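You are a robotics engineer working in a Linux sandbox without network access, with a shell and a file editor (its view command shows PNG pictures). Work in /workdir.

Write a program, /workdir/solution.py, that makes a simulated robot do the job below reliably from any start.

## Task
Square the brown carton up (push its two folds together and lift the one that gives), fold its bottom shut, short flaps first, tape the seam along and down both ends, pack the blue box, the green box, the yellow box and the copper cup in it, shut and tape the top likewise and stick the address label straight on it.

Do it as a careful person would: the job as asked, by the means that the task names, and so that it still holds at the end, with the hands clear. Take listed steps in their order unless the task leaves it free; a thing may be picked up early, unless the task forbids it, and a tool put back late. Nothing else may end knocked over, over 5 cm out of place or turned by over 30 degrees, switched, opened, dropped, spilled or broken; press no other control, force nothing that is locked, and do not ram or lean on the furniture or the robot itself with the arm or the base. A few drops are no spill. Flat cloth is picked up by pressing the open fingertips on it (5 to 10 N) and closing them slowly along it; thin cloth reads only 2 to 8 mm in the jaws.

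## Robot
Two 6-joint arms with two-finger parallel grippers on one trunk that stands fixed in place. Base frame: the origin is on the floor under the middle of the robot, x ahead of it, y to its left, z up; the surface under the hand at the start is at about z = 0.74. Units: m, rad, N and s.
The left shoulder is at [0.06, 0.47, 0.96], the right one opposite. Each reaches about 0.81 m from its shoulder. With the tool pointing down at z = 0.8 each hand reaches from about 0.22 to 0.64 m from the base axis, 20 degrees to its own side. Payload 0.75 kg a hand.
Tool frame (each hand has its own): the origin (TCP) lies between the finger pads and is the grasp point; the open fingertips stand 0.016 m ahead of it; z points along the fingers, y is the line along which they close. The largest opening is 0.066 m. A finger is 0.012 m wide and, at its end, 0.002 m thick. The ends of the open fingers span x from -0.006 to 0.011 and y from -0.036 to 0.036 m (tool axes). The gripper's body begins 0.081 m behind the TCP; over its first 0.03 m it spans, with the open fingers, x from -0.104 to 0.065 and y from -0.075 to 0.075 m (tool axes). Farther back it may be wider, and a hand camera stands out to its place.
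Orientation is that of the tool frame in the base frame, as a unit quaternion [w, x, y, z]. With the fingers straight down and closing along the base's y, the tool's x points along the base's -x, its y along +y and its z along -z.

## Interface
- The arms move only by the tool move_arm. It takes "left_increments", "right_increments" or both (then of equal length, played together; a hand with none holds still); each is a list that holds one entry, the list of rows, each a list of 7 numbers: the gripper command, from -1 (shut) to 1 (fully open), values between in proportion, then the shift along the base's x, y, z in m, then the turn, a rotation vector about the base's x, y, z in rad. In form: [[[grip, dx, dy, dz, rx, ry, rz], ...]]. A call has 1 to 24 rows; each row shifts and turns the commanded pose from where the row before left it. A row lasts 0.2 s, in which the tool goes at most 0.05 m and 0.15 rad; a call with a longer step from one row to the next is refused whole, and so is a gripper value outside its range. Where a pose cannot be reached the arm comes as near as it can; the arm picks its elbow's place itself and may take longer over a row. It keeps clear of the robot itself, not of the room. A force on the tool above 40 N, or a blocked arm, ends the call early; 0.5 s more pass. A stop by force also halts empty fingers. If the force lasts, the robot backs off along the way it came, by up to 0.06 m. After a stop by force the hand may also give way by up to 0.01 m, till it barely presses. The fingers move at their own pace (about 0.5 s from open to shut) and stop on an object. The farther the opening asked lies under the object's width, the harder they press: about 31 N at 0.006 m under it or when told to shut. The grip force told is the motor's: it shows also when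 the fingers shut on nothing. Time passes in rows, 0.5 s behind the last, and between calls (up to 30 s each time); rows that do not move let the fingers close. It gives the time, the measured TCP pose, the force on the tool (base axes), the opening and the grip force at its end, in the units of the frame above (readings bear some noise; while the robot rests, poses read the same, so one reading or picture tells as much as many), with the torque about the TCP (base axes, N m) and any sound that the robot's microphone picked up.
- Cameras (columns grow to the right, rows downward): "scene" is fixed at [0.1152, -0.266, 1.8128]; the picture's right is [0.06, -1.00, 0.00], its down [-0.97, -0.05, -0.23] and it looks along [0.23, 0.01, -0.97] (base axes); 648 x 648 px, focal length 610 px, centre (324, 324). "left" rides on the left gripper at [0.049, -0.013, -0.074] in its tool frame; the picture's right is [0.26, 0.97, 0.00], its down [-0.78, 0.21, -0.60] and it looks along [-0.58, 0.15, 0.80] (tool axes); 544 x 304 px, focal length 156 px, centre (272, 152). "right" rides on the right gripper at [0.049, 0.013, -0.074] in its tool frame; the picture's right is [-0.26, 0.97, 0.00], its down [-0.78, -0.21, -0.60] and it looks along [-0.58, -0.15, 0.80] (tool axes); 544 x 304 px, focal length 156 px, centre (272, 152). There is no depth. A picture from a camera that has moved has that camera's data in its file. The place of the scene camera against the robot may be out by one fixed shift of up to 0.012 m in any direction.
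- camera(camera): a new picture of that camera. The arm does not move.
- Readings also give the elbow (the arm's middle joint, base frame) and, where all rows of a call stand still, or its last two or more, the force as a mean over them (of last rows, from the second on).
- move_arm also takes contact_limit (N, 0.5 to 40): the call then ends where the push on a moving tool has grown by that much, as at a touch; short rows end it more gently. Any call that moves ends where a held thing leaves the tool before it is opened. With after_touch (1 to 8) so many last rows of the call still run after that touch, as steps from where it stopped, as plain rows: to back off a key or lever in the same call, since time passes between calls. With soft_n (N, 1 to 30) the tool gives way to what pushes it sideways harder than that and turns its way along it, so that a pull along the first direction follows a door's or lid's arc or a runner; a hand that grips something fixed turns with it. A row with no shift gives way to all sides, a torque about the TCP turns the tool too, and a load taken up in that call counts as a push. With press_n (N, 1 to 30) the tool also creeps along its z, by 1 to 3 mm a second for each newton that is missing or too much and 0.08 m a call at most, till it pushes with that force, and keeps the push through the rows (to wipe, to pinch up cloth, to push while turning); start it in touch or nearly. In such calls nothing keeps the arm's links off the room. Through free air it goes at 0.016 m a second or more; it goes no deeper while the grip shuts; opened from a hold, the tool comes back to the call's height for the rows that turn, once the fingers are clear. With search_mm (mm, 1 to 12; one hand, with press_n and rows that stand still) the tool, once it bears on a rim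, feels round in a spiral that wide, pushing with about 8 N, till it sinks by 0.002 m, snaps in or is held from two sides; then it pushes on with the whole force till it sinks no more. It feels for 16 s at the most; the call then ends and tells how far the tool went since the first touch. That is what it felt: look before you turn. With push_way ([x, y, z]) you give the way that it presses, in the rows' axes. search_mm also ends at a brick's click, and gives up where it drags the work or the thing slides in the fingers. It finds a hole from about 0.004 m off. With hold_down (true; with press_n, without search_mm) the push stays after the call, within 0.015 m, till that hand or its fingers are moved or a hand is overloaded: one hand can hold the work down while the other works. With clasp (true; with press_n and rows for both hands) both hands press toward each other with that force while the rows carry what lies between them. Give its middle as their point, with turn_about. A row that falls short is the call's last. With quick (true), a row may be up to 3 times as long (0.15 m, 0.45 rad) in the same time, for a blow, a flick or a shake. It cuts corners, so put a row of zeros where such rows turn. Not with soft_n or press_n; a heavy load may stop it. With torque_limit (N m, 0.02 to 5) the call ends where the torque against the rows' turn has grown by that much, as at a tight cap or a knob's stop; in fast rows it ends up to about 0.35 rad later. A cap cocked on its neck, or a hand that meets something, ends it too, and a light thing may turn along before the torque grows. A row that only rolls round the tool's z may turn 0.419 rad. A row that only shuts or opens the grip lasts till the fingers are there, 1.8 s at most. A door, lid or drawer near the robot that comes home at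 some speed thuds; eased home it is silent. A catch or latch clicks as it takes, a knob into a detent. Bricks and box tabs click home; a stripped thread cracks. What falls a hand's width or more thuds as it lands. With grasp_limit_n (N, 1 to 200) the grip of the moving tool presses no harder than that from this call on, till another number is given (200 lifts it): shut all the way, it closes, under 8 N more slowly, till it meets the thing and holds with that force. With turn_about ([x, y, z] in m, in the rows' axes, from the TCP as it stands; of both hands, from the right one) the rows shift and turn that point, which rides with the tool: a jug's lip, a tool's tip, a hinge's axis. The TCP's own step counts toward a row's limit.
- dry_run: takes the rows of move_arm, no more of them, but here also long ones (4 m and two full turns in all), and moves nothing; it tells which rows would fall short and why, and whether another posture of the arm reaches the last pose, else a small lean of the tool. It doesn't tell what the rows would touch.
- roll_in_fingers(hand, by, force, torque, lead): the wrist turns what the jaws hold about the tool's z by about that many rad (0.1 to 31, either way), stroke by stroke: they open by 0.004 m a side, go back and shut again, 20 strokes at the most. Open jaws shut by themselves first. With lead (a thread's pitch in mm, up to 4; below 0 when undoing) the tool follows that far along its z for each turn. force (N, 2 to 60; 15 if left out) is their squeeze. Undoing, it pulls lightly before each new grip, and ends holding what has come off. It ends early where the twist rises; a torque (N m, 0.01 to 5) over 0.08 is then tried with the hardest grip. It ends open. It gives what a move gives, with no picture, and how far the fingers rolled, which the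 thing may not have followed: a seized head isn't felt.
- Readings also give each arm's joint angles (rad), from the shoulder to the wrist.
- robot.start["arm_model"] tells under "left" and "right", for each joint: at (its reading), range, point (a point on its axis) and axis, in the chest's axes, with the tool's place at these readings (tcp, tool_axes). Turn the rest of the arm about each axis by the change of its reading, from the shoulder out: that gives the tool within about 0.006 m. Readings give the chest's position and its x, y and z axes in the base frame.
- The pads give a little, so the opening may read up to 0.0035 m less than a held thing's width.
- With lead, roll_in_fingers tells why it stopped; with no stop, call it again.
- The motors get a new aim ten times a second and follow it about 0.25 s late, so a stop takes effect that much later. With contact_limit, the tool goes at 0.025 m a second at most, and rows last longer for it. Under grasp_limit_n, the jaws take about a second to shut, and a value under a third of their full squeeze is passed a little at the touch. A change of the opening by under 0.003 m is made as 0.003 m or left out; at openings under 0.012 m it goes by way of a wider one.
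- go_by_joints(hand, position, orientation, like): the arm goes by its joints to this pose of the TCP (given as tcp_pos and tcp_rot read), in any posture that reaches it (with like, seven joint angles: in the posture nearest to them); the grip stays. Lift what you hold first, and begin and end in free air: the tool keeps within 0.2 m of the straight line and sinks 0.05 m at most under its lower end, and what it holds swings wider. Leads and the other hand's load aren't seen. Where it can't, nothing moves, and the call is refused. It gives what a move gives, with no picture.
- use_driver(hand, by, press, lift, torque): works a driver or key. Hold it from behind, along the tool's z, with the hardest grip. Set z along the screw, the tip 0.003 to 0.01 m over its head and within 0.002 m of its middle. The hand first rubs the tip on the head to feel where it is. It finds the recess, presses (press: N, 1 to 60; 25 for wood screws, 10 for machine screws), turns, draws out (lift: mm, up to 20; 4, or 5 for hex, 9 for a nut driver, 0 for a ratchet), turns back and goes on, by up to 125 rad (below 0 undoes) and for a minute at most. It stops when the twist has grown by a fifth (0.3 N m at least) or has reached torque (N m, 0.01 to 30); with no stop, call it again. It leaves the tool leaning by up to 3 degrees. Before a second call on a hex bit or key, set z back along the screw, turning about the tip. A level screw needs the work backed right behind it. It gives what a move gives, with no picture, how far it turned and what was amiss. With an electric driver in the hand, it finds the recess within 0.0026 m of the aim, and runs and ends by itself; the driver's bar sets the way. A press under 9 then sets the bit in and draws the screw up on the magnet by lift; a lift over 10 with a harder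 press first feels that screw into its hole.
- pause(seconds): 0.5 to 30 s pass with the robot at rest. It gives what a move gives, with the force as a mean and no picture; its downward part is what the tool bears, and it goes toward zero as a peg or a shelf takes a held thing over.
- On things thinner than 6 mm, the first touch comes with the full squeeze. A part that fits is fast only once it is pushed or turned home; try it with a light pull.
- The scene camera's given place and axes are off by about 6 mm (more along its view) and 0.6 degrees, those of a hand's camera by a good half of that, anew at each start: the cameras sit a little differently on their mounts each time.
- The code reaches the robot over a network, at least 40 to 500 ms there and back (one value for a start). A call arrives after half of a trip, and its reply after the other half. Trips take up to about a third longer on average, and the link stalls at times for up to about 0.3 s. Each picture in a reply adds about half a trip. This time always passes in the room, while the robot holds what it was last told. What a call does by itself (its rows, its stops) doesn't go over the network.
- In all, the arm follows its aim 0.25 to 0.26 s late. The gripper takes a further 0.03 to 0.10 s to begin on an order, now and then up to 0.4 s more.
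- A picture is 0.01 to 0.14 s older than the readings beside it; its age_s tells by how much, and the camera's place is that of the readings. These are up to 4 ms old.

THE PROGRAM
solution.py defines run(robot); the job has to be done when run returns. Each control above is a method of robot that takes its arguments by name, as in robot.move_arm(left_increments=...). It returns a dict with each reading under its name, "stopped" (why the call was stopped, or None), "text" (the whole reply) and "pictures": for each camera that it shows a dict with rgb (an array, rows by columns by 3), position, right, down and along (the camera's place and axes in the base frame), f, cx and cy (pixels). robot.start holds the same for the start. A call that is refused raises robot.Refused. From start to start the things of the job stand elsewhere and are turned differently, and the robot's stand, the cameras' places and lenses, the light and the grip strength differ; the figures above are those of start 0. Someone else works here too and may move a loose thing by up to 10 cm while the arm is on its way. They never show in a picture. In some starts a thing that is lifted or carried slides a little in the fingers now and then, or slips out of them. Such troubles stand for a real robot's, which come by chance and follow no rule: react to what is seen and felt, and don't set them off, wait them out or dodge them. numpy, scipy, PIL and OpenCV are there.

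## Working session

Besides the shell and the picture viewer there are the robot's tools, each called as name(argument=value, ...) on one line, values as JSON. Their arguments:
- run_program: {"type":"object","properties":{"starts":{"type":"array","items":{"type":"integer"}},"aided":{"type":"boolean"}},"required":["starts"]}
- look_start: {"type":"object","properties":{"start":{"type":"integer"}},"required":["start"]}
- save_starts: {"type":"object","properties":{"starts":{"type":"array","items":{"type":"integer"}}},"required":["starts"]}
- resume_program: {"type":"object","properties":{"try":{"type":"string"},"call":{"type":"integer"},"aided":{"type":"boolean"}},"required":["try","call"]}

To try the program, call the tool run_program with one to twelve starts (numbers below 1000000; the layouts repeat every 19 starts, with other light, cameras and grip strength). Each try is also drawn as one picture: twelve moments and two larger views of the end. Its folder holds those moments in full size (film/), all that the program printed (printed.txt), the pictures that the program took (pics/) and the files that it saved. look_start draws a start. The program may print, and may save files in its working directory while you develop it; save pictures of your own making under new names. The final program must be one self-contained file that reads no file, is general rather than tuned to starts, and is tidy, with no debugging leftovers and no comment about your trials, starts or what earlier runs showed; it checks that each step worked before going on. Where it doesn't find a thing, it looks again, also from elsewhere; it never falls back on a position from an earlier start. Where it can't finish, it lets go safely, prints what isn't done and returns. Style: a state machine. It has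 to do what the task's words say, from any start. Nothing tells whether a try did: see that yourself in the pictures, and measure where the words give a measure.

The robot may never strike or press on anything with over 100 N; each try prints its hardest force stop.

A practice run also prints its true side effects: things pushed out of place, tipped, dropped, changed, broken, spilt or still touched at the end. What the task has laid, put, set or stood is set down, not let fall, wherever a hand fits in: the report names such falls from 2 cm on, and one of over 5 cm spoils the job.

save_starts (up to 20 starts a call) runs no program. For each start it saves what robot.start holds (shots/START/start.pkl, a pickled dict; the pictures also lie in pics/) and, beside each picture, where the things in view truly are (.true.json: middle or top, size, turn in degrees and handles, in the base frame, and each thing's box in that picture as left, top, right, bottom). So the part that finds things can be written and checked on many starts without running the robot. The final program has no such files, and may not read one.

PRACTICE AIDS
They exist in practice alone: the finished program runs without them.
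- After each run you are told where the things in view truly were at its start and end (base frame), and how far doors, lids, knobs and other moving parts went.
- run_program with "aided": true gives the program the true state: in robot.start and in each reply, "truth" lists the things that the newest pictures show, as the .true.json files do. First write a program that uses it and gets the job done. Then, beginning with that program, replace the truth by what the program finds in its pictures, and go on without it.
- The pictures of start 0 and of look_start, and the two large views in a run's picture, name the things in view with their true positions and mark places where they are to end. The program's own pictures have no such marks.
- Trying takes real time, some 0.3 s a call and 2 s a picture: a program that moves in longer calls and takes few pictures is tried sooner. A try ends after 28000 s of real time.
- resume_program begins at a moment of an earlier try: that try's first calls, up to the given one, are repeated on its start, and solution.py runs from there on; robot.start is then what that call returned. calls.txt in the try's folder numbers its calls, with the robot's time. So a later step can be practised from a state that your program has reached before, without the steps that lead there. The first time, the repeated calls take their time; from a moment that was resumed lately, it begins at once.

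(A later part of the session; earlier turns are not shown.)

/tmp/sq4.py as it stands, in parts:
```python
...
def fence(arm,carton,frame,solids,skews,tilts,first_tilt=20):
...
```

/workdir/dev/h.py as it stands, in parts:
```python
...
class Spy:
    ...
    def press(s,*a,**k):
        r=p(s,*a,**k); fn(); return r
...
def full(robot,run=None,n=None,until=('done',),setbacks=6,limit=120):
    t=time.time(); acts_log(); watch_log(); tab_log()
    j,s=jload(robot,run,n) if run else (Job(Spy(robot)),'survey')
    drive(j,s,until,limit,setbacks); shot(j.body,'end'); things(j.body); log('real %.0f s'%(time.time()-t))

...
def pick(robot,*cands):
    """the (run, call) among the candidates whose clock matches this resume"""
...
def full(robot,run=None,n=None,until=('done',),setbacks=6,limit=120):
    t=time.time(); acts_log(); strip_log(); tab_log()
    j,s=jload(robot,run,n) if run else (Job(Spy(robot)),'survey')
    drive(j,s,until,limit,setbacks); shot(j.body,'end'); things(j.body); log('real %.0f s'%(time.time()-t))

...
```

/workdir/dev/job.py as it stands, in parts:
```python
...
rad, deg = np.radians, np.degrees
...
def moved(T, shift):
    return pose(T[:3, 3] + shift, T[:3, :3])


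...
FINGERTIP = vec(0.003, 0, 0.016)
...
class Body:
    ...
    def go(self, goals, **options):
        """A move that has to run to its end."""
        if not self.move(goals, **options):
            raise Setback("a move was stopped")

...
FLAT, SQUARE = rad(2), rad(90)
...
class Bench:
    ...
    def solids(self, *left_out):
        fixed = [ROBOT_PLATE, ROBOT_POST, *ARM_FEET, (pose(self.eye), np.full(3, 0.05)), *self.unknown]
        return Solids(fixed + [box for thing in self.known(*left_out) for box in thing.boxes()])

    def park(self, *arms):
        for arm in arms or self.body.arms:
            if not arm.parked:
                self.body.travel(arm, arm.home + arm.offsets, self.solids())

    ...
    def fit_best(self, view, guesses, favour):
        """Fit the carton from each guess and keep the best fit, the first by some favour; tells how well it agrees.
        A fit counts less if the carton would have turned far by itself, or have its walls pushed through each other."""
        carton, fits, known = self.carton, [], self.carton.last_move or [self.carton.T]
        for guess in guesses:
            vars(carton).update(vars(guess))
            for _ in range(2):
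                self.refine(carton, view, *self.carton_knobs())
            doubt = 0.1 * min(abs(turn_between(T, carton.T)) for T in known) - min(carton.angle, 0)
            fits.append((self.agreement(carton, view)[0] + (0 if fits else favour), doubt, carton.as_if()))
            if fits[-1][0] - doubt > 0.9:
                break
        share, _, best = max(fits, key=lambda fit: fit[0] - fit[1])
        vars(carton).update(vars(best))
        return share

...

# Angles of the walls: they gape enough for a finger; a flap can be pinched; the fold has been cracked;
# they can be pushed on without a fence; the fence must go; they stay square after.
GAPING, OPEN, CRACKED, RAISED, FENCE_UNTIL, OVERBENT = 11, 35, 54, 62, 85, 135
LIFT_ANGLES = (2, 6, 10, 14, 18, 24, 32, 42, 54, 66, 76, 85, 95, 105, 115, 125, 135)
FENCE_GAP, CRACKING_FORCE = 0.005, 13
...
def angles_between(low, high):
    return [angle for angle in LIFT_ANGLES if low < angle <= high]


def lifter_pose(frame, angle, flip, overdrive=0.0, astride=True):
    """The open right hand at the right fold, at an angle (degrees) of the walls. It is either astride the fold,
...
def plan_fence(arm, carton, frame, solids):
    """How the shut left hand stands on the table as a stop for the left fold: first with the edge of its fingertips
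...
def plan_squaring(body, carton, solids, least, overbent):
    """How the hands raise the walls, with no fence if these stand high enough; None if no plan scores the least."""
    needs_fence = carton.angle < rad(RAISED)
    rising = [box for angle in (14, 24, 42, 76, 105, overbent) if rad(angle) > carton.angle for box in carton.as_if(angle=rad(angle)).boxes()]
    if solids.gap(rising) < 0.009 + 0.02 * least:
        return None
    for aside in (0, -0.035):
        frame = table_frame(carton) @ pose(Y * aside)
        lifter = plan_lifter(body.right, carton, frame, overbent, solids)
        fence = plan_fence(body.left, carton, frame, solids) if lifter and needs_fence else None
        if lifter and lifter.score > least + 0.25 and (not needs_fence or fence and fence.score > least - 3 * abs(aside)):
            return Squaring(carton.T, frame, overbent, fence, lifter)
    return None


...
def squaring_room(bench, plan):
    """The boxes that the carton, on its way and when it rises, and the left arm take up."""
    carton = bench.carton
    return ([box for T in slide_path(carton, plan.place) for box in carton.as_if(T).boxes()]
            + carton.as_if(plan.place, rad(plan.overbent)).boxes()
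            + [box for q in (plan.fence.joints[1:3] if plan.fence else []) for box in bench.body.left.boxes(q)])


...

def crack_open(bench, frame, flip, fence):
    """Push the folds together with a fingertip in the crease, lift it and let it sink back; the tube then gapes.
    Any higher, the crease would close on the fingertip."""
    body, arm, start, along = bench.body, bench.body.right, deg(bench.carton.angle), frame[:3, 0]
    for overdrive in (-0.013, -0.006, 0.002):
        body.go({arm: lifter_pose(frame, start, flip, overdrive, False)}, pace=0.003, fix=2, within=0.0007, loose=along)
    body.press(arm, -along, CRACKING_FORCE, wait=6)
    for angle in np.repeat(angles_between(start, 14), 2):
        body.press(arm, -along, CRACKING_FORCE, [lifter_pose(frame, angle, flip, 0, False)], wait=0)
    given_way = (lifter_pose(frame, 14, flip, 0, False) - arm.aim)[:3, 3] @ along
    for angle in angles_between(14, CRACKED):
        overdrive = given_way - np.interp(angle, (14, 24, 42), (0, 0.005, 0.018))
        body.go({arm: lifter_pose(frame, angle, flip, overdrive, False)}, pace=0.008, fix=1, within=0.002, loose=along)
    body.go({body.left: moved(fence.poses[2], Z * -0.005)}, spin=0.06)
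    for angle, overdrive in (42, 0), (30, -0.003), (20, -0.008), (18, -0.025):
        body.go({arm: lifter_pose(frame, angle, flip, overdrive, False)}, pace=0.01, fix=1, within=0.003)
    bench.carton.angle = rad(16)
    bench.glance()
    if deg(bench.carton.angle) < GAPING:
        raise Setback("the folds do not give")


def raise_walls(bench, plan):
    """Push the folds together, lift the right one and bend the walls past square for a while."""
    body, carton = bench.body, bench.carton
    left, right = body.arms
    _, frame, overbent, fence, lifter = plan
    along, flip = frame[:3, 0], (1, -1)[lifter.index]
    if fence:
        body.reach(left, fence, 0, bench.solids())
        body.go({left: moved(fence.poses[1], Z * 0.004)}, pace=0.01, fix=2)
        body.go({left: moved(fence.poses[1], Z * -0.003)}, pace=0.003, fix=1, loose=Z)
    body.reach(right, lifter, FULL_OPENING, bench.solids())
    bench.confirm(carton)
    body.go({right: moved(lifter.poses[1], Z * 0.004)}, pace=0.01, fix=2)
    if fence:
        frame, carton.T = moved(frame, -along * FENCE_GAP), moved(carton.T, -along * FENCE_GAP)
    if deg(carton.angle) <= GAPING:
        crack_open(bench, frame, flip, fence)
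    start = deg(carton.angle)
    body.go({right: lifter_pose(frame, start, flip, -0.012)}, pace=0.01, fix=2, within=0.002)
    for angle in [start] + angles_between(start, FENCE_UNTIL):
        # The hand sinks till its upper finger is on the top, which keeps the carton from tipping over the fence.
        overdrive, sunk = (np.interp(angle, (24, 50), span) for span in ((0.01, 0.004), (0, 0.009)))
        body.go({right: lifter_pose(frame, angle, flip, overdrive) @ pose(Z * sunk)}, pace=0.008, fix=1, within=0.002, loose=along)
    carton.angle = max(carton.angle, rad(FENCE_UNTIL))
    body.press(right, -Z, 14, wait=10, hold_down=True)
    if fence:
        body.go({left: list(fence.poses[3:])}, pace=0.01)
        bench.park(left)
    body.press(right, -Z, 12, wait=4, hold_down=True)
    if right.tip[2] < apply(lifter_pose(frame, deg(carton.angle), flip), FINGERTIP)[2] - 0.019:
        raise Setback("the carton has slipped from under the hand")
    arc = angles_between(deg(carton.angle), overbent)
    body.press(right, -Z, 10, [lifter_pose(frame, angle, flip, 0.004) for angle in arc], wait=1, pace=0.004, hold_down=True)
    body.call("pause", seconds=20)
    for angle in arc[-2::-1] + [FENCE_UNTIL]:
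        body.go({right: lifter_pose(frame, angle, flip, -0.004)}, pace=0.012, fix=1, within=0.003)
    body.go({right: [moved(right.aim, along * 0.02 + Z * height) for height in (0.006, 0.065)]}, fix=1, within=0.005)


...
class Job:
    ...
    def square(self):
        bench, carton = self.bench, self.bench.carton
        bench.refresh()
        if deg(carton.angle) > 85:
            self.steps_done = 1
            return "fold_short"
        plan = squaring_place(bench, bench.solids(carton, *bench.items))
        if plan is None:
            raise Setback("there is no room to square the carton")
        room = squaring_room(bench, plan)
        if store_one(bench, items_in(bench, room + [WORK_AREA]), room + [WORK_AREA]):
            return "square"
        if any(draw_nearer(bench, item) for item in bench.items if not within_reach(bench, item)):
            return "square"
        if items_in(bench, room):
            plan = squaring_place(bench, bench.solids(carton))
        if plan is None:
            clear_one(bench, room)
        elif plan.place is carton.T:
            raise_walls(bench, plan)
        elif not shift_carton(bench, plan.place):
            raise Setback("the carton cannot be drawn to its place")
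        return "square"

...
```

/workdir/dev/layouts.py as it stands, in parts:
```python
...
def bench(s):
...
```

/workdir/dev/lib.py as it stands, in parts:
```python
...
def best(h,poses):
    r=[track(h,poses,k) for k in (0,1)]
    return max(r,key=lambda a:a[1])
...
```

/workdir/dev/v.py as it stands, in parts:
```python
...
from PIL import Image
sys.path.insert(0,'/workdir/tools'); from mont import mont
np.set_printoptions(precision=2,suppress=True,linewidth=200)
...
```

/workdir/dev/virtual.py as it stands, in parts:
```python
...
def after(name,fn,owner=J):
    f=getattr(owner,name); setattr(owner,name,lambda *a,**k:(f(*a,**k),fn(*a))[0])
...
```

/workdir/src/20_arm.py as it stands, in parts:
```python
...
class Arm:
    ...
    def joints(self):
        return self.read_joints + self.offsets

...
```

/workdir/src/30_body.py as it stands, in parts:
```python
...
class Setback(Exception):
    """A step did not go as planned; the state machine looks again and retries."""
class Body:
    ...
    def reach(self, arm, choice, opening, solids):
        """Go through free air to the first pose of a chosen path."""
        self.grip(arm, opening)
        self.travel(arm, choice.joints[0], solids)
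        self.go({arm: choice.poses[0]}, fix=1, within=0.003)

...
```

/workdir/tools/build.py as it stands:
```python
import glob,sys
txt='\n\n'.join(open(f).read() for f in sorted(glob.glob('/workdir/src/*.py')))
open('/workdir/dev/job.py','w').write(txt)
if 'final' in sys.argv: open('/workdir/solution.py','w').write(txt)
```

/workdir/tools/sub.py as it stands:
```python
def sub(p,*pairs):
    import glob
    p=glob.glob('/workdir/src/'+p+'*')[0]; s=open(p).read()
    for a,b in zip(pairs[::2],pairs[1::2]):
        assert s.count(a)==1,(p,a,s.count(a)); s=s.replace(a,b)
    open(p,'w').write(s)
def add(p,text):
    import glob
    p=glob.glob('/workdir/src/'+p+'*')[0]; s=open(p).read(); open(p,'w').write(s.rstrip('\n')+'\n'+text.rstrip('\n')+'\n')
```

```bash
cd /workdir; cat src/60_turning.py src/62_flaps.py
```

```text
# ---------------------------------------------------------------- moving and turning the carton

CLASP_FORCE = 8
PINCH_OPENING = 0.05


def tilt_of(T):
    return math.acos(np.clip(T[2, 2], -1, 1))


def carton_path(carton, goal, held, hop, late=0.0):
    """Poses of the carton, led by its point held, to the goal. If it is to rest on another face there, the edge
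    between the two faces is drawn to its last place while that point rises over it; then it rolls over this edge.
    The share late of the drawing is left for the roll."""
    start = carton.T
    down, new_down = -start[2, :3], -goal[2, :3]
    rolls = abs(down @ new_down) < 0.5
    edge, axis, peak = held, X, 0.0
    if rolls:
        points = corners(carton.shape())
        edge, axis = sum(d * (points @ d).max() for d in (down, new_down)), goal[:3, :3] @ np.cross(new_down, down)
        peak = math.atan2((edge - held) @ new_down, (edge - held) @ down)
    first, last, yaw = apply(start, edge), apply(goal, edge), wrap(bearing(start[:3, 0]) - bearing(goal[:3, 0]))

    def rolled(angle):
        return swung(goal, last, axis * (angle - math.pi / 2)) if rolls else goal

    path = [start]
    for part in np.linspace(0, 1, 2 + int(max(peak / 0.18, abs(yaw) / 0.25, np.linalg.norm(last - first) / 0.04))):
        to_go = 1 - part ** (2 if rolls else 1)
        path.append(moved(swung(rolled(peak * part), last, Z * yaw * to_go), flat(first - last) * (late + (1 - late) * to_go) + Z * hop))
    if rolls:
        path += [moved(rolled(peak + (math.pi / 2 - peak) * part), flat(first - last) * late * (1 - part) + Z * (hop + (0.003 - hop) * part))
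                 for part in (0.25, 0.5, 0.75, 1)]
    return np.array(path + [goal])


def clear_path(carton, path, solids):
    """Least distance between the carton, all along the path, and the solids."""
    return solids.gap([box for T in path[1:] for box in placed(T, carton.shape())])


def flap_grips(arm, carton, flap):
    """Tool poses in the carton's frame that pinch the edge of the long flap with this frame, and their costs."""
    own, grips, costs = Solids(carton.shape()), [], []
    for slant, place, flip in itertools.product(rad(np.arange(-60, 61, 15)), (-0.07, -0.035, 0, 0.035, 0.07), (1, -1)):
        grips.append(flap @ pose((place, 0, FLAP - 0.01), axes(-Z * math.cos(slant) + X * math.sin(slant), y=flip * Y)))
        costs.append(0.15 * abs(slant) + 3 * abs(place))
    free = arm.hand_gap(np.array(grips), own, PINCH_OPENING) > 0.008
    return np.array(grips)[free], np.array(costs)[free]


def plan_pinch(arm, carton, goal, solids, sides=(1, -1)):
    """How one hand takes a long flap and leads the carton to the goal, and the carton's path; None if it cannot.
    To be stood up, it is taken by its upper flap, which bends outwards under the load."""
    lying, end, plans = carton.way in (ON_FRONT, ON_BACK), carton.upper_end, []
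    for side in [int(np.sign(carton.T[2, 1]))] if lying else sides:
        path = carton_path(carton, goal, LONG_HINGE * vec(0, side, end), 0.01 if lying else 0.002)
        if clear_path(carton, path, solids) > 0.004:
            flap = carton.flap(True, end, side) @ pose(R=turn(X * end * rad(-12) * lying))
            grips, costs = flap_grips(arm, carton, flap)
            away = pose(flap[:3, 2] * 0.04)
            choice = arm.choose(np.concatenate([[path[0] @ away], path, [goal @ away]])[None] @ grips[:, None], costs, solids, PINCH_OPENING)
            plans += [(choice, path)] if choice else []
    return max(plans, key=lambda plan: plan[0].score, default=None)


def pinch_and_lead(bench, arm, choice, goal):
    body = bench.body
    body.reach(arm, choice, PINCH_OPENING, bench.solids())
    bench.confirm(bench.carton)
    body.go({arm: choice.poses[1]}, pace=0.012, fix=2, within=0.0015)
    body.grip(arm, 0)
    if arm.width < 0.0008:
        raise Setback("the flap is not between the fingers")
    bench.carton.last_move = (bench.carton.T, goal)
    for T in choice.poses[2:-1]:
        body.go({arm: T}, pace=0.015, fix=1, within=0.002)
    bench.carton.T = goal
    body.grip(arm, PINCH_OPENING)
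    body.go({arm: choice.poses[-1]}, fix=1, within=0.005)


def true_up(bench):
    """Shear the standing tube back to square by one of its long walls; the other stays put on the table."""
    carton, solids = bench.carton, bench.solids(bench.carton)
    skew = X * INNER_WIDTH * math.cos(carton.angle)
    for arm, side in itertools.product(bench.body.arms[::-1], (-1, 1)):
        plan = plan_pinch(arm, carton, carton.T @ pose(-side * skew), solids, [side])
        if plan:
            pinch_and_lead(bench, arm, plan[0], carton.T @ pose(skew * (side < 0)))
            carton.angle = SQUARE
            return
    raise Setback("the carton stands askew")


def clasp_grips(arm, carton, held):
    """Tool poses in the carton's frame that press on an end wall in line with the point held, and their costs.
    The edge of one pad does the pressing, since only the pads grip; the other finger reaches past the wall's rim."""
    own, wall = Solids(carton.shape()), carton.wall(False, np.sign(carton.T[1, 0] * arm.shoulder[1]))
    out, spot = wall[:3, 1], apply(wall, Y * CARD / 2) + held
    grips, costs = [], []
    for round_, skew, slant, finger in itertools.product(rad(np.arange(0, 360, 15)), rad([22, 32, 42]), rad([-20, 0, 20]), (1, -1)):
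        rim = turn(out * round_) @ Z
        R = axes(-out * math.cos(skew) - rim * math.sin(skew), y=finger * (out * math.sin(skew) - rim * math.cos(skew))) @ turn(Y * slant)
        pad = FINGERTIP + vec(-0.006 * np.sign(round(R[:, 0] @ out, 3)), finger * FULL_OPENING / 2, 0)
        grips.append(pose(spot - R @ pad, R))
        past = [apply(swung(grips[-1], spot, out * lag), pad * vec(1, -1, 1)) for lag in rad([-15, 15])]
        costs.append(0.3 * abs(slant) + 0.3 * abs(skew - rad(32)) if own.distance(np.array(past)).min() > 0.016 else np.inf)
    free = (arm.hand_gap(np.array(grips), own, FULL_OPENING) > 0.008) & np.isfinite(costs)
    return np.array(grips)[free], np.array(costs)[free], out


def plan_clasp(arm, grips, path, solids):
    """How one hand keeps to one of its clasp grips all along the carton's path."""
    grips, costs, out = grips
    apart = pose(out * 0.045)
    return arm.choose(np.concatenate([[path[0] @ apart], path, [path[-1] @ apart]])[None] @ grips[:, None], costs, solids, FULL_OPENING)


def clasp_and_lead(bench, plan, path):
    body, carton = bench.body, bench.carton

    def outwards(arm, T):
        return T[:3, 0] * np.sign(T[1, 0] * arm.shoulder[1])

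    for arm, choice in plan.items():
        body.reach(arm, choice, FULL_OPENING, bench.solids())
    bench.confirm(carton)
    for gap, pace in ((0.015, 0.015), (0.003, 0.005)):
        body.go({arm: moved(choice.poses[1], gap * outwards(arm, path[0])) for arm, choice in plan.items()}, pace=pace, fix=2, within=0.002)
    carton.last_move, T = (path[0], path[-1]), path[0]
    try:
        body.play({arm: np.tile(arm.aim, (8, 1, 1)) for arm in plan}, press_n=CLASP_FORCE, clasp=True)
        body.clasp({arm: choice.poses[2] for arm, choice in plan.items()}, CLASP_FORCE, 0.0025)
        for i, T in enumerate(path[2:], 3):
            for half in (0, 1):
                body.clasp({arm: between(*choice.poses[i - 1:i + 1], 2)[half] for arm, choice in plan.items()}, CLASP_FORCE, 0.005)
            if rad(20) < tilt_of(T) < rad(60) and tilt_of(bench.seen_near(T)) < tilt_of(T) - rad(17):
                raise Setback("the carton has slipped between the hands")
        carton.T = path[-1]
    finally:
        body.rebase(*plan)
        body.shift({arm: outwards(arm, T) * 0.045 for arm in plan}, pace=0.005)
    body.go({arm: choice.poses[-1] for arm, choice in plan.items()}, pace=0.01, fix=2, within=0.004)


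def swept(carton, path, plan):
    """The boxes that the carton and the arms take up on their way."""
    return ([box for T in path for box in placed(T, carton.shape())]
            + [box for arm, choice in plan.items() for q in choice.joints for box in arm.boxes(q)])


def lay_on_side(bench):
    """Roll the carton, between both hands, from its legs onto a long wall, with its open end towards the robot."""
    body, carton, solids = bench.body, bench.carton, bench.solids(bench.carton, *bench.items)
    now, goals, best = bearing(carton.T[:3, 0]), [], (0, None)
    for x, y, yaw in itertools.product(np.arange(0.33, 0.5, 0.02), np.arange(-0.26, -0.11, 0.03), rad([-45, -55, -65, -75, -88])):
        both = [resting(x, y, now + wrap(yaw - now, math.pi), way) for way in (ON_FRONT, ON_BACK)]
        goals.append(max(both, key=lambda T: T[0, 2]))
    goals.sort(key=lambda T: np.linalg.norm(T[:2, 3] - carton.T[:2, 3]) + 0.1 * abs(wrap(bearing(T[:3, 0]) - now)))
    held = goals[0][2, :3] * 0.045 + carton.T[2, :3] * 0.022
    grips = {arm: clasp_grips(arm, carton, held) for arm in body.arms}
    for late, goal in itertools.product((0, 0.3, 0.55), goals):
        if best[0] > (0.3 if late else 0.6):
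            break
        path, lying = carton_path(carton, goal, held, 0.008, late), carton.as_if(goal)
        room = clear_path(carton, path, solids)
        fallen_back = min(apply(T, -Z * BOTTOM_UP[1])[0] for T in path if tilt_of(T) < rad(36))
        if room < 0.004 or fallen_back < bench.near_edge + 0.03 or corners(lying.boxes())[:, 0].min() < bench.near_edge - 0.03:
            continue
        plan = {body.left: plan_clasp(body.left, grips[body.left], path, solids)}
        if least_score(plan.values()) > best[0]:
            plan[body.right] = plan_clasp(body.right, grips[body.right], path, solids)
        score = min(least_score(plan.values()), room / 0.02)
        if score > best[0] and any(plan_pinch(body.right, lying, T, solids) for T in standing_near(lying, UPRIGHT)):
            best = (score, (path, plan))
    if best[1] is None:
        raise Setback("there is no room to turn the carton over")
    path, plan = best[1]
    if not clear_one(bench, swept(carton, path, plan)):
        clasp_and_lead(bench, plan, path)


def standing_near(carton, way):
    """Poses near by in which the lying carton could be stood up."""
    x, y = carton.T[:2, 3]
    return [resting(x + dx, y + dy, bearing(carton.T[:3, 0]) + spin, way)
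            for dx, dy, spin in itertools.product((-0.03, 0, -0.06, 0.03, 0.06), (0, -0.04, 0.04), rad([0, 20, -20])) if x + dx > 0.33]


def best_places(bench, way, yaws, worth):
    """Poses in which the carton could rest that way with its seam at the yaws (degrees), and their worth.
    The best come first: those that are near and amid other good ones."""
    carton, solids = bench.carton, bench.solids(bench.carton, *bench.items)
    now = bearing(carton.T[:3, 0])
    spans = np.arange(max(0.32, bench.near_edge + 0.08), 0.5, 0.02), np.arange(-0.3, -0.05, 0.02), rad(yaws)
    poses = [resting(x, y, now + wrap(yaw - now, math.pi), way) for x, y, yaw in itertools.product(*spans)]
    scores = np.array([max(worth(carton.as_if(T), solids), 0) if solids.gap(placed(T, carton.shape())) > 0.012 else 0 for T in poses])
    around = uniform_filter(scores.reshape([len(span) for span in spans]), 3, mode=("constant", "constant", "nearest")).ravel()
    rank = np.minimum(scores, around) - np.array([np.linalg.norm(T[:2, 3] - carton.T[:2, 3]) for T in poses]) / 2
    return [(scores[i], poses[i]) for i in np.argsort(-rank) if scores[i] > 0]


def bring(bench, way, yaws, worth):
    """True if the carton rests that way where worth(carton, solids) is good enough; if not, take a step towards that."""
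    body, carton, solids = bench.body, bench.carton, bench.solids(bench.carton, *bench.items)
    present = worth(carton, solids) if carton.way == way else -np.inf
    if present > 0.45:
        return True
    if {carton.way, way} == {BOTTOM_UP, UPRIGHT}:
        lay_on_side(bench)
        return False
    anywhere = [(0, T) for T in standing_near(carton, way) if carton.way != way]
    for score, goal in best_places(bench, way, yaws, worth) + anywhere:
        if present > max(score - 0.2, 0):
            return True
        if carton.shut:
            if slide(bench, body.right, carton, goal):
                return False
            continue
        for arm in (body.right, body.left):
            plan = plan_pinch(arm, carton, goal, solids)
            if plan and plan[0].score > 0.3:
                choice, path = plan
                if not clear_one(bench, swept(carton, path, {arm: choice})):
                    pinch_and_lead(bench, arm, choice, goal)
                return False
    raise Setback("the carton cannot be brought to a place to work at")
# ---------------------------------------------------------------- folding flaps

# The way of the shut fingertips round a short flap's hinge: inwards, upwards and their tilt. The card springs back
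# by some 60 degrees, so the flap is bent that far into the carton.
SHORT_STROKE = [(-0.035, 0.11, 45), (-0.03, 0.04, 45), (-0.005, 0.048, 45), (0.02, 0.043, 45), (0.03, 0.02, 45),
                (0.031, 0.001, 43), (0.027, -0.014, 36), (0.023, -0.017, 30), (0.02, -0.02, 24), (0.0175, -0.023, 18),
                (0.024, -0.004, 28), (0.012, 0.045, 32), (-0.02, 0.11, 35)]
DEEPEST = 9
STRADDLE, HOLDING_DOWN = 0.053, 15
# Long flaps that lean in by more than this are shut by the left hand alone.
CREASED = rad(46)


def plan_short_flaps(body, carton, solids):
    plan = {}
    for arm in body.arms:
        out, hinge = X * arm.sign, X * arm.sign * SHORT_HINGE[0] + Z * (SHORT_HINGE - LONG_HINGE)
        path = [carton.seam_frame @ tips_at(hinge - out * inwards + Z * up, leaning(-out, rad(tilt))) for inwards, up, tilt in SHORT_STROKE]
        plan[arm] = arm.choose([path], 0, solids, 0)
    return plan


def fold_short_flaps(bench, plan):
    """Both hands fold the two short flaps at once, so that the carton stays where it is."""
    body = bench.body
    for arm, choice in plan.items():
        body.reach(arm, choice, 0, bench.solids())
    bench.confirm(bench.carton)
    body.go({arm: choice.poses[1] for arm, choice in plan.items()}, fix=1, within=0.002)
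    for i in range(2, len(SHORT_STROKE)):
        step = body.move if DEEPEST - 1 <= i <= DEEPEST + 1 else body.go
        step({arm: choice.poses[i] for arm, choice in plan.items()},
             pace=0.006 if i <= DEEPEST else 0.015, spin=0.04, fix=int(i != DEEPEST or not bench.carton.rigid), within=0.0015)
    bench.carton.set_flaps(bench.carton.short, SQUARE)


def far_tip_at(frame, point, R, opening):
    """The tool pose that has the open fingertip on the far side of the seam's frame at a point."""
    return frame @ tips_at(point - R[:, 1] * np.sign(R[1, 1]) * opening / 2, R)


def long_stroke(side, along, angles):
    """The way of a fingertip round a long flap's hinge."""
    return [vec(along, side * (LONG_HINGE[1] - 0.05 * math.sin(angle) + 0.005 * math.cos(angle)),
                0.05 * math.cos(angle) + 0.003 * math.sin(angle)) for angle in rad(angles)]


def plan_long_flaps(body, carton, solids):
    """A flap is too stiff to be folded unless the other hand stops the carton. The left hand takes the far flap between
    its fingers; the right folds the near flap with one finger, so that the other ends beside the wall; then the left
    folds the far flap and ends astride the seam."""
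    frame, tilts = carton.seam_frame, rad([38, 44, 50, 58])
    far = [vec(-0.055, HALF_WIDTH + 0.022, height) for height in (0.115, 0.026)] + [vec(-0.055, HALF_WIDTH + 0.002, 0.024)]
    far += long_stroke(1, -0.055, [15, 35, 55, 70, 80, 90])
    near = long_stroke(-1, -0.033, [-30, -10, 15, 35, 55, 70, 80, 90])
    near = [near[0] + Z * 0.075, *near, near[-1] + vec(0, -0.06, 0.06), near[-1] + vec(0, -0.06, 0.11)]
    far = [[far_tip_at(frame, tip, leaning(heading(rad(-18)), tilt), STRADDLE) for tip in far] for tilt in tilts]
    near = [[far_tip_at(frame, tip, leaning(heading(rad(115)), tilt) @ turn(Z * rad(-60)), FULL_OPENING) for tip in near] for tilt in rad([30, 20])]
    return {body.left: body.left.choose(far, 0.4 * np.abs(tilts - tilts[1]), solids, STRADDLE),
            body.right: body.right.choose(near, 0, solids, FULL_OPENING)}


def fold_long_flaps(bench, plan):
    """Shut the long flaps and leave the left hand on them."""
    body, carton = bench.body, bench.carton
    left, right = body.arms
    far, near = plan[left].poses, plan[right].poses
    body.reach(left, plan[left], STRADDLE, bench.solids())
    if carton.least_bend > CREASED:
        body.go({left: moved(far[-1], Z * 0.06)}, fix=2, within=0.002)
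        bench.confirm(carton)
        body.go({left: far[-1]}, pace=0.006, fix=2, within=0.002)
        body.press(left, -Z, HOLDING_DOWN, wait=8, hold_down=True)
    else:
        body.reach(right, plan[right], FULL_OPENING, bench.solids())
        bench.confirm(carton)
        for goals in zip(far[1:3], near[1:3]):
            body.go(dict(zip(body.arms, goals)), pace=0.012, fix=2, within=0.0015)
        for goals in [(far[2], T) for T in near[3:-2]] + [(T, near[-3]) for T in far[3:]]:
            body.go(dict(zip(body.arms, goals)), pace=0.006, fix=2, within=0.002)
        body.press(left, -Z, HOLDING_DOWN, wait=8, hold_down=True)
        body.go({right: list(near[-2:])})
    carton.set_flaps(carton.long, rad(30))
    bench.park(right)
    bench.fit_flaps()
    if not carton.shut:
        raise Setback("a long flap has sprung up")
```

```bash
cd /workdir; cat > /tmp/e3.py <<'EOF'
import sys; sys.path.insert(0,'/workdir/tools')
from sub import *
sub('58', '''# Angles of the walls: they gape enough for a finger; a flap can be pinched; the fold has been cracked;
# they can be pushed on without a fence; the fence must go; they stay square after.
GAPING, OPEN, CRACKED, RAISED, FENCE_UNTIL, OVERBENT = 11, 35, 54, 62, 85, 135''',
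'''# Angles of the walls: they gape enough for a finger; a flap can be pinched; the fold has been cracked;
# the tube can be stood up; the fence must go; they stay square after.
GAPING, OPEN, CRACKED, RAISED, FENCE_UNTIL, OVERBENT = 11, 35, 54, 80, 85, 135''',
'''    """How the hands raise the walls, with no fence if these stand high enough; None if no plan scores the least."""
    needs_fence = carton.angle < rad(RAISED)
''', '''    """How the hands raise the walls; None if no plan scores the least."""
''', '''        fence = plan_fence(body.left, carton, frame, solids) if lifter and needs_fence else None
        if lifter and lifter.score > least + 0.25 and (not needs_fence or fence and fence.score > least - 3 * abs(aside)):
''', '''        fence = lifter and lifter.score > least + 0.25 and plan_fence(body.left, carton, frame, solids)
        if fence and fence.score > least - 3 * abs(aside):
''', '''for q in (plan.fence.joints[1:3] if plan.fence else []) for''', '''for q in plan.fence.joints[1:3] for''',
'''    if fence:
        body.reach(left, fence, 0, bench.solids())
        body.go({left: moved(fence.poses[1], Z * 0.004)}, pace=0.01, fix=2)
        body.go({left: moved(fence.poses[1], Z * -0.003)}, pace=0.003, fix=1, loose=Z)
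''', '''    body.reach(left, fence, 0, bench.solids())
    body.go({left: moved(fence.poses[1], Z * 0.004)}, pace=0.01, fix=2)
    body.go({left: moved(fence.poses[1], Z * -0.003)}, pace=0.003, fix=1, loose=Z)
''', '''    if fence:
        frame, carton.T = moved''', '''    frame, carton.T = moved''', '''    if fence:
        body.go({left: list(fence.poses[3:])}, pace=0.01)
        bench.park(left)
''', '''    body.go({left: list(fence.poses[3:])}, pace=0.01)
    bench.park(left)
''', '''    carton.angle = max(carton.angle, rad(FENCE_UNTIL))
''', '''    carton.angle = rad(FENCE_UNTIL)
''', 'lifter_pose(frame, deg(carton.angle), flip), FINGERTIP)', 'lifter_pose(frame, FENCE_UNTIL, flip), FINGERTIP)',
'arc = angles_between(deg(carton.angle), overbent)', 'arc = angles_between(FENCE_UNTIL, overbent)',
'''def crack_open(bench, frame, flip, fence):
    """Push the folds together with a fingertip in the crease, lift it and let it sink back; the tube then gapes.
    Any higher, the crease would close on the fingertip."""
    body, arm, start, along = bench.body, bench.body.right, deg(bench.carton.angle), frame[:3, 0]
    for overdrive in (-0.013, -0.006, 0.002):
        body.go({arm: lifter_pose(frame, start, flip, overdrive, False)}, pace=0.003, fix=2, within=0.0007, loose=along)
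    body.press(arm, -along, CRACKING_FORCE, wait=6)
''', '''def find_crease(body, frame, angle, flip):
    """Push a fingertip into the crease of the right fold. Tells how much lower than reckoned that had to be."""
    arm, along = body.right, frame[:3, 0]
    for lower in (0, 0.0025, 0.005):
        poses = [moved(lifter_pose(frame, angle, flip, overdrive, False), -Z * lower) for overdrive in (-0.013, -0.006, 0.002)]
        for T in poses:
            body.go({arm: T}, pace=0.003, fix=2, within=0.0007, loose=along)
        body.press(arm, -along, CRACKING_FORCE, wait=6)
        if (poses[-1] - arm.pose)[:3, 3] @ along < 0.018:
            return lower
        body.go({arm: moved(poses[0], Z * 0.008)}, pace=0.008, fix=2, within=0.002)
    raise Setback("the fingertip slides over the fold")


def crack_open(bench, frame, flip, fence):
    """Push the folds together with a fingertip in the crease, lift it and let it sink back; the tube then gapes.
    Any higher, the crease would close on the fingertip."""
    body, arm, start, along = bench.body, bench.body.right, deg(bench.carton.angle), frame[:3, 0]
    frame = moved(frame, -Z * find_crease(body, frame, start, flip))
''')
sub('90', 'if deg(carton.angle) > 85:', 'if deg(carton.angle) > RAISED:')
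sub('50', '''        share, _, best = max(fits, key=lambda fit: fit[0] - fit[1])
''', '''        share, _, best = max(fits, key=lambda fit: fit[0] - fit[1])
        best.angle = best.angle if best.angle > rad(5) else FLAT
''')
EOF
python3 /tmp/e3.py; python3 tools/build.py; grep -n "def sub" -A12 tools/sub.py | head -20
cat > solution.py <<'EOF'
import sys; sys.path.insert(0,'/workdir/dev')
from h import *
def run(robot):
    r,n=pick(robot,('162_start111',326),('164_start102',263))
    full(robot,r,n,until=('fetch_gun',),setbacks=3)
EOF
```

```text
1:def sub(p,*pairs):
2-    import glob
3-    p=glob.glob('/workdir/src/'+p+'*')[0]; s=open(p).read()
4-    for a,b in zip(pairs[::2],pairs[1::2]):
5-        assert s.count(a)==1,(p,a,s.count(a)); s=s.replace(a,b)
6-    open(p,'w').write(s)
7-def add(p,text):
8-    import glob
9-    p=glob.glob('/workdir/src/'+p+'*')[0]; s=open(p).read(); open(p,'w').write(s.rstrip('\n')+'\n'+text.rstrip('\n')+'\n')
```

resume_program(try="162_start111", call=326, aided=true)

```text
start 111: the program ran to its end; ended at 828 s after 258 calls; force stops 0; side effects: spares carton back bottom is still touched; spares carton front bottom is still touched; picture: runs/165_start111/film.png
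truly, at the start (base frame, m): blue box middle [0.597, -0.031, 0.756], turned -68.0 degrees; brown carton inside top [0.491, -0.229, 0.818], turned -99.0 degrees; green box middle [0.387, 0.153, 0.754], turned 134.0 degrees; yellow box middle [0.431, -0.036, 0.752], turned -155.0 degrees; copper cup middle [0.341, 0.011, 0.761], turned -29.0 degrees; address label middle [0.577, 0.134, 0.815], turned -88.0 degrees; brown carton left bottom flap middle [0.457, -0.188, 0.748], turned to 0.0 degrees (shut 90.0, open 0.0); brown carton front bottom flap middle [0.448, -0.222, 0.742], turned to 0.0 degrees (shut 90.0, open 0.0); brown carton back bottom flap middle [0.425, -0.371, 0.751], turned to 0.0 degrees (shut 90.0, open 0.0); brown carton left wall middle [0.541, -0.201, 0.748], turned to 2.0 degrees (shut 90.0, open 0.0); brown carton back wall middle [0.513, -0.384, 0.751], turned to 178.0 degrees (shut 90.0, open 0.0); label feeder middle [0.603, 0.135, 0.777], turned -88.0 degrees; brown carton left top flap middle [0.625, -0.213, 0.748], turned to 0.0 degrees (shut 90.0, open 0.0); brown carton front top flap middle [0.623, -0.249, 0.742], turned to 0.0 degrees (shut 90.0, open 0.0); brown carton back top flap middle [0.601, -0.397, 0.751], turned to 0.0 degrees (shut 90.0, open 0.0)
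truly, at the end (base frame, m): brown carton middle [0.321, -0.278, 0.866], turned -42.0 degrees; blue box middle [0.553, 0.28, 0.756], turned -180.0 degrees; brown carton inside top [0.372, -0.221, 0.911], turned -42.0 degrees; green box middle [0.387, 0.153, 0.754], turned 134.0 degrees; yellow box middle [0.443, 0.281, 0.752], turned -174.0 degrees; copper cup middle [0.337, 0.279, 0.761], turned -50.0 degrees; address label middle [0.577, 0.134, 0.815], turned -88.0 degrees; brown carton left bottom flap middle [0.318, -0.172, 0.913], turned to 90.0 degrees (shut 90.0, open 0.0); brown carton back bottom flap middle [0.398, -0.192, 0.917], turned to 90.3 degrees (shut 90.0, open 0.0); brown carton front bottom flap middle [0.347, -0.25, 0.917], turned to 90.3 degrees (shut 90.0, open 0.0); brown carton left wall middle [0.289, -0.146, 0.866], turned to 89.9 degrees (shut 90.0, open 0.0); brown carton back wall middle [0.424, -0.164, 0.866], turned to 90.1 degrees (shut 90.0, open 0.0); brown carton right bottom flap middle [0.427, -0.27, 0.913], turned to 90.0 degrees (shut 90.0, open 0.0); brown carton left top flap middle [0.289, -0.146, 0.781], turned to 0.0 degrees (shut 90.0, open 0.0); brown carton back top flap middle [0.422, -0.165, 0.778], turned to 3.2 degrees (shut 90.0, open 0.0); brown carton front top flap middle [0.324, -0.275, 0.778], turned to 6.5 degrees (shut 90.0, open 0.0)
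truly, parts that move: brown carton left bottom flap turns from 90 (shut) to 0 (open) degrees: 0 at the start, 0 to 151.4 on the way, 90 at the end; brown carton front bottom flap turns from 90 (shut) to 0 (open) degrees: 0 at the start, -2.2 to 90.3 on the way, 90.3 at the end; brown carton back bottom flap turns from 90 (shut) to 0 (open) degrees: 0 at the start, -7.7 to 90.3 on the way, 90.3 at the end; brown carton left wall turns from 90 (shut) to 0 (open) degrees: 2 at the start, 2 to 135 on the way, 89.9 at the end; brown carton back wall turns from 90 (shut) to 0 (open) degrees: 178 at the start, 45 to 178 on the way, 90.1 at the end; brown carton left top flap turns from 90 (shut) to 0 (open) degrees: 0 at the start, 0 to 0 on the way, 0 at the end; brown carton front top flap turns from 90 (shut) to 0 (open) degrees: 0 at the start, -1.6 to 11.1 on the way, 6.5 at the end; brown carton back top flap turns from 90 (shut) to 0 (open) degrees: 0 at the start, 0 to 3.2 on the way, 3.2 at the end
```

resume_program(try="164_start102", call=263, aided=true)

```text
start 102: the program ran to its end; ended at 1203 s after 486 calls; force stops 1, the hardest at 40 N; side effects: spares carton back bottom is still touched; spares carton front bottom is still touched; picture: runs/166_start102/film.png
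truly, at the start (base frame, m): brown carton middle [0.378, -0.188, 0.742], turned -98.0 degrees; blue box middle [0.615, -0.047, 0.756], turned -94.0 degrees; brown carton inside top [0.334, -0.182, 0.818], turned -98.0 degrees; green box middle [0.524, 0.226, 0.754], turned 71.0 degrees; yellow box middle [0.277, 0.112, 0.752], turned -110.0 degrees; copper cup middle [0.335, 0.193, 0.761], turned 165.0 degrees; address label middle [0.414, 0.024, 0.815], turned -56.0 degrees; brown carton back wall middle [0.357, -0.336, 0.751], turned to 178.0 degrees (shut 90.0, open 0.0); brown carton back top flap middle [0.445, -0.349, 0.751], turned to 0.0 degrees (shut 90.0, open 0.0); label feeder middle [0.435, 0.039, 0.777], turned -56.0 degrees; brown carton front top flap middle [0.466, -0.201, 0.742], turned to 0.0 degrees (shut 90.0, open 0.0); brown carton back bottom flap middle [0.269, -0.324, 0.751], turned to 0.0 degrees (shut 90.0, open 0.0); brown carton left wall middle [0.384, -0.153, 0.748], turned to 2.0 degrees (shut 90.0, open 0.0); brown carton left top flap middle [0.468, -0.165, 0.748], turned to 0.0 degrees (shut 90.0, open 0.0); brown carton front bottom flap middle [0.291, -0.175, 0.742], turned to 0.0 degrees (shut 90.0, open 0.0); brown carton left bottom flap middle [0.299, -0.141, 0.748], turned to 0.0 degrees (shut 90.0, open 0.0)
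truly, at the end (base frame, m): brown carton middle [0.316, -0.254, 0.866], turned -40.0 degrees; blue box middle [0.558, -0.023, 0.756], turned -118.0 degrees; brown carton inside top [0.365, -0.196, 0.911], turned -40.0 degrees; green box middle [0.524, 0.226, 0.754], turned 71.0 degrees; yellow box middle [0.277, 0.112, 0.752], turned -110.0 degrees; copper cup middle [0.335, 0.193, 0.761], turned 165.0 degrees; address label middle [0.414, 0.024, 0.815], turned -56.0 degrees; brown carton left bottom flap middle [0.311, -0.151, 0.913], turned to 90.0 degrees (shut 90.0, open 0.0); brown carton back bottom flap middle [0.395, -0.17, 0.917], turned to 90.3 degrees (shut 90.0, open 0.0); brown carton left wall middle [0.283, -0.125, 0.866], turned to 87.4 degrees (shut 90.0, open 0.0); brown carton front bottom flap middle [0.34, -0.225, 0.917], turned to 90.3 degrees (shut 90.0, open 0.0); brown carton back wall middle [0.42, -0.141, 0.866], turned to 92.6 degrees (shut 90.0, open 0.0); brown carton right bottom flap middle [0.425, -0.244, 0.913], turned to 91.0 degrees (shut 90.0, open 0.0); brown carton left top flap middle [0.283, -0.126, 0.781], turned to 1.1 degrees (shut 90.0, open 0.0); brown carton front top flap middle [0.317, -0.252, 0.778], turned to 3.2 degrees (shut 90.0, open 0.0); brown carton right wall middle [0.453, -0.27, 0.866], turned to 87.4 degrees (shut 90.0, open 0.0)
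truly, parts that move: brown carton back wall turns from 90 (shut) to 0 (open) degrees: 178 at the start, 50.2 to 178 on the way, 92.6 at the end; brown carton back top flap turns from 90 (shut) to 0 (open) degrees: 0 at the start, -6.4 to 13.8 on the way, 0.4 at the end; brown carton front top flap turns from 90 (shut) to 0 (open) degrees: 0 at the start, -0.3 to 4.9 on the way, 3.2 at the end; brown carton back bottom flap turns from 90 (shut) to 0 (open) degrees: 0 at the start, -9.1 to 90.3 on the way, 90.3 at the end; brown carton left wall turns from 90 (shut) to 0 (open) degrees: 2 at the start, 2 to 129.8 on the way, 87.4 at the end; brown carton left top flap turns from 90 (shut) to 0 (open) degrees: 0 at the start, 0 to 1.3 on the way, 1.1 at the end; brown carton front bottom flap turns from 90 (shut) to 0 (open) degrees: 0 at the start, -19.8 to 90.3 on the way, 90.3 at the end; brown carton left bottom flap turns from 90 (shut) to 0 (open) degrees: 0 at the start, 0 to 144.1 on the way, 90 at the end
```

```bash
cd /workdir; cut -c1-160 runs/165*/log.txt; cut -c1-160 runs/166*/log.txt
```

```text
326 square
    332 seen C(468,-140) y-99 r90 a2/2 s0,0,0,0 l0,0,0,0 [] err cart(-1,-2;-0)
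  > 332 raise_walls
412 square
    415 seen C(478,-133) y-100 r90 a93/93 s0,0,0,0 l-2,-0,-2,-0 [] err cart(-1,-3;-0)
415 fold_short
    416 seen C(478,-133) y-100 r90 a93/93 s0,0,0,0 l-4,-0,-3,-1 [] err cart(-1,-3;-0)
  > 416 pinch_and_lead right
453 fold_short
    457 seen C(383,-118) y-80 r0 a87/87 s0,0,0,0 l-4,4,-2,3 [] err cart(-2,-2;-0)
493 fold_long
    499 seen C(383,-123) y-78 r0 a87/87 s90,90,0,0 l-5,5,-3,3 [lb95 rb96] err cart(-5,-3;-0)
  > 499 pinch_and_lead right
524 fold_long
    529 seen C(373,-225) y-46 r0 a90/90 s90,90,0,0 l-4,3,-2,3 [lb88 rb89] err cart(-4,-3;-1)
583 END fetch_gun cart(-2,-1;-0) labe(1,-2;-0) tape(-4,-3;1) blue(3,-2;0) gree(2,-1;-1) yell(-7,-3;-6) copp(3,-1;50) leaf(-1,-5;-1)
584  address(577,134,815)y-88t0 blue(553,280,756)y-180t0 copper(337,279,761)y-50t0 green(387,153,754)y134t0 yellow(443,281,752)y-174t0
real 168 s
263 square
    266 seen C(337,-229) y-81 r90 a85/85 s0,0,0,0 l-3,-0,-2,0 [] err cart(-2,-3;-0)
266 fold_short
    267 seen C(337,-229) y-81 r90 a85/85 s0,0,0,0 l-4,0,-2,0 [] err cart(-2,-3;-0)
  > 267 pinch_and_lead right
296 fold_short
    300 seen C(371,-218) y-98 r0 a80/80 s0,0,0,0 l-2,1,-0,2 [] err cart(-2,-3;-0)
  > 300 pinch_and_lead right
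319 fold_short
    323 seen C(340,-160) y-70 r0 a80/80 s0,0,0,0 l-4,3,-2,4 [] err cart(-4,-4;-1)
  > 323 true_up
  > 323 pinch_and_lead right
341 fold_short
    345 seen C(345,-187) y-69 r0 a88/87 s0,0,0,0 l-4,3,-2,4 [] err cart(-4,-5;-1)
381 fold_long
    388 seen C(332,-195) y-27 r0 a66/66 s0,0,0,0 l-1,-2,-3,-1 [] err cart(-2,-3;-0)
  > 388 pinch_and_lead right
408 fold_long
    414 seen C(367,-191) y-45 r0 a70/71 s0,0,0,0 l-0,-2,0,-1 [] err cart(-1,-3;-0)
  ! 439 move_arm stopped in row 3 (right hand): the force on the tool passed its limit at 40 N (the reading []
  SETBACK 439 a move was stopped ['fold_long', 'fold_long_flaps', 'go']
448 check_flaps
    456 seen C(400,-239) y-89 r0 a80/100 s0,0,0,0 l1,-5,-0,1 [fb-5 lb37] err cart(-3,-4;-1)
456 fold_short
    457 seen C(400,-239) y-89 r0 a80/100 s0,0,0,0 l1,-5,-0,1 [fb-5 lb37] err cart(-3,-4;-1)
  > 457 pinch_and_lead right
480 fold_short
    484 seen C(343,-161) y-70 r0 a80/100 s0,0,0,0 l-0,-6,-0,0 [fb-5 lb37] err cart(-1,-3;-1)
  > 484 true_up
  > 484 pinch_and_lead right
504 fold_short
    508 seen C(352,-184) y-69 r0 a81/99 s0,0,0,0 l-0,-6,-0,0 [fb-5 lb37] err cart(-2,-3;-0)
  > 508 pinch_and_lead right
527 fold_short
    531 seen C(343,-157) y-54 r0 a81/99 s0,0,0,0 l-2,-5,-1,-1 [fb-5 lb37] err cart(-3,-4;-0)
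  > 531 true_up
  > 531 pinch_and_lead right
549 fold_short
    553 seen C(356,-176) y-54 r0 a83/97 s0,0,0,0 l-3,-4,-1,-1 [fb-4 lb37] err cart(-3,-3;-1)
  > 553 true_up
  > 553 pinch_and_lead right
572 fold_short
    576 seen C(366,-194) y-54 r0 a85/95 s0,0,0,0 l-3,-3,-1,-0 [lb37] err cart(-3,-4;-1)
  > 576 pinch_and_lead right
596 fold_short
    600 seen C(339,-160) y-55 r0 a82/99 s0,0,0,0 l-3,-3,-1,-0 [lb37] err cart(-3,-4;-1)
  > 600 true_up
  > 600 pinch_and_lead right
619 fold_short
    623 seen C(351,-181) y-54 r0 a85/95 s0,0,0,0 l-2,-3,-1,-1 [lb37] err cart(-3,-4;-0)
660 fold_long
    667 seen C(364,-178) y-50 r0 a88/92 s90,90,0,0 l1,-7,-1,-8 [fb-6 lb86 rb91] err cart(-1,-3;-1)
  > 667 pinch_and_lead right
685 fold_long
    691 seen C(364,-192) y-42 r0 a86/93 s90,90,0,0 l1,-9,2,-8 [fb-6 lb86 rb91] err cart(0,1;-1)
748 END fetch_gun cart(-3,-3;-1) labe(2,-4;-1) tape(-4,-5;-1) blue(1,-4;-1) gree(4,-3;-0) yell(2,-1;-1) copp(2,-3;32) leaf(1,-12;-3)
749  address(414,24,815)y-56t0 blue(558,-23,756)y-118t0 copper(335,193,761)y165t0 green(524,226,754)y71t0 yellow(277,112,752)y-110t0
real 342 s
```

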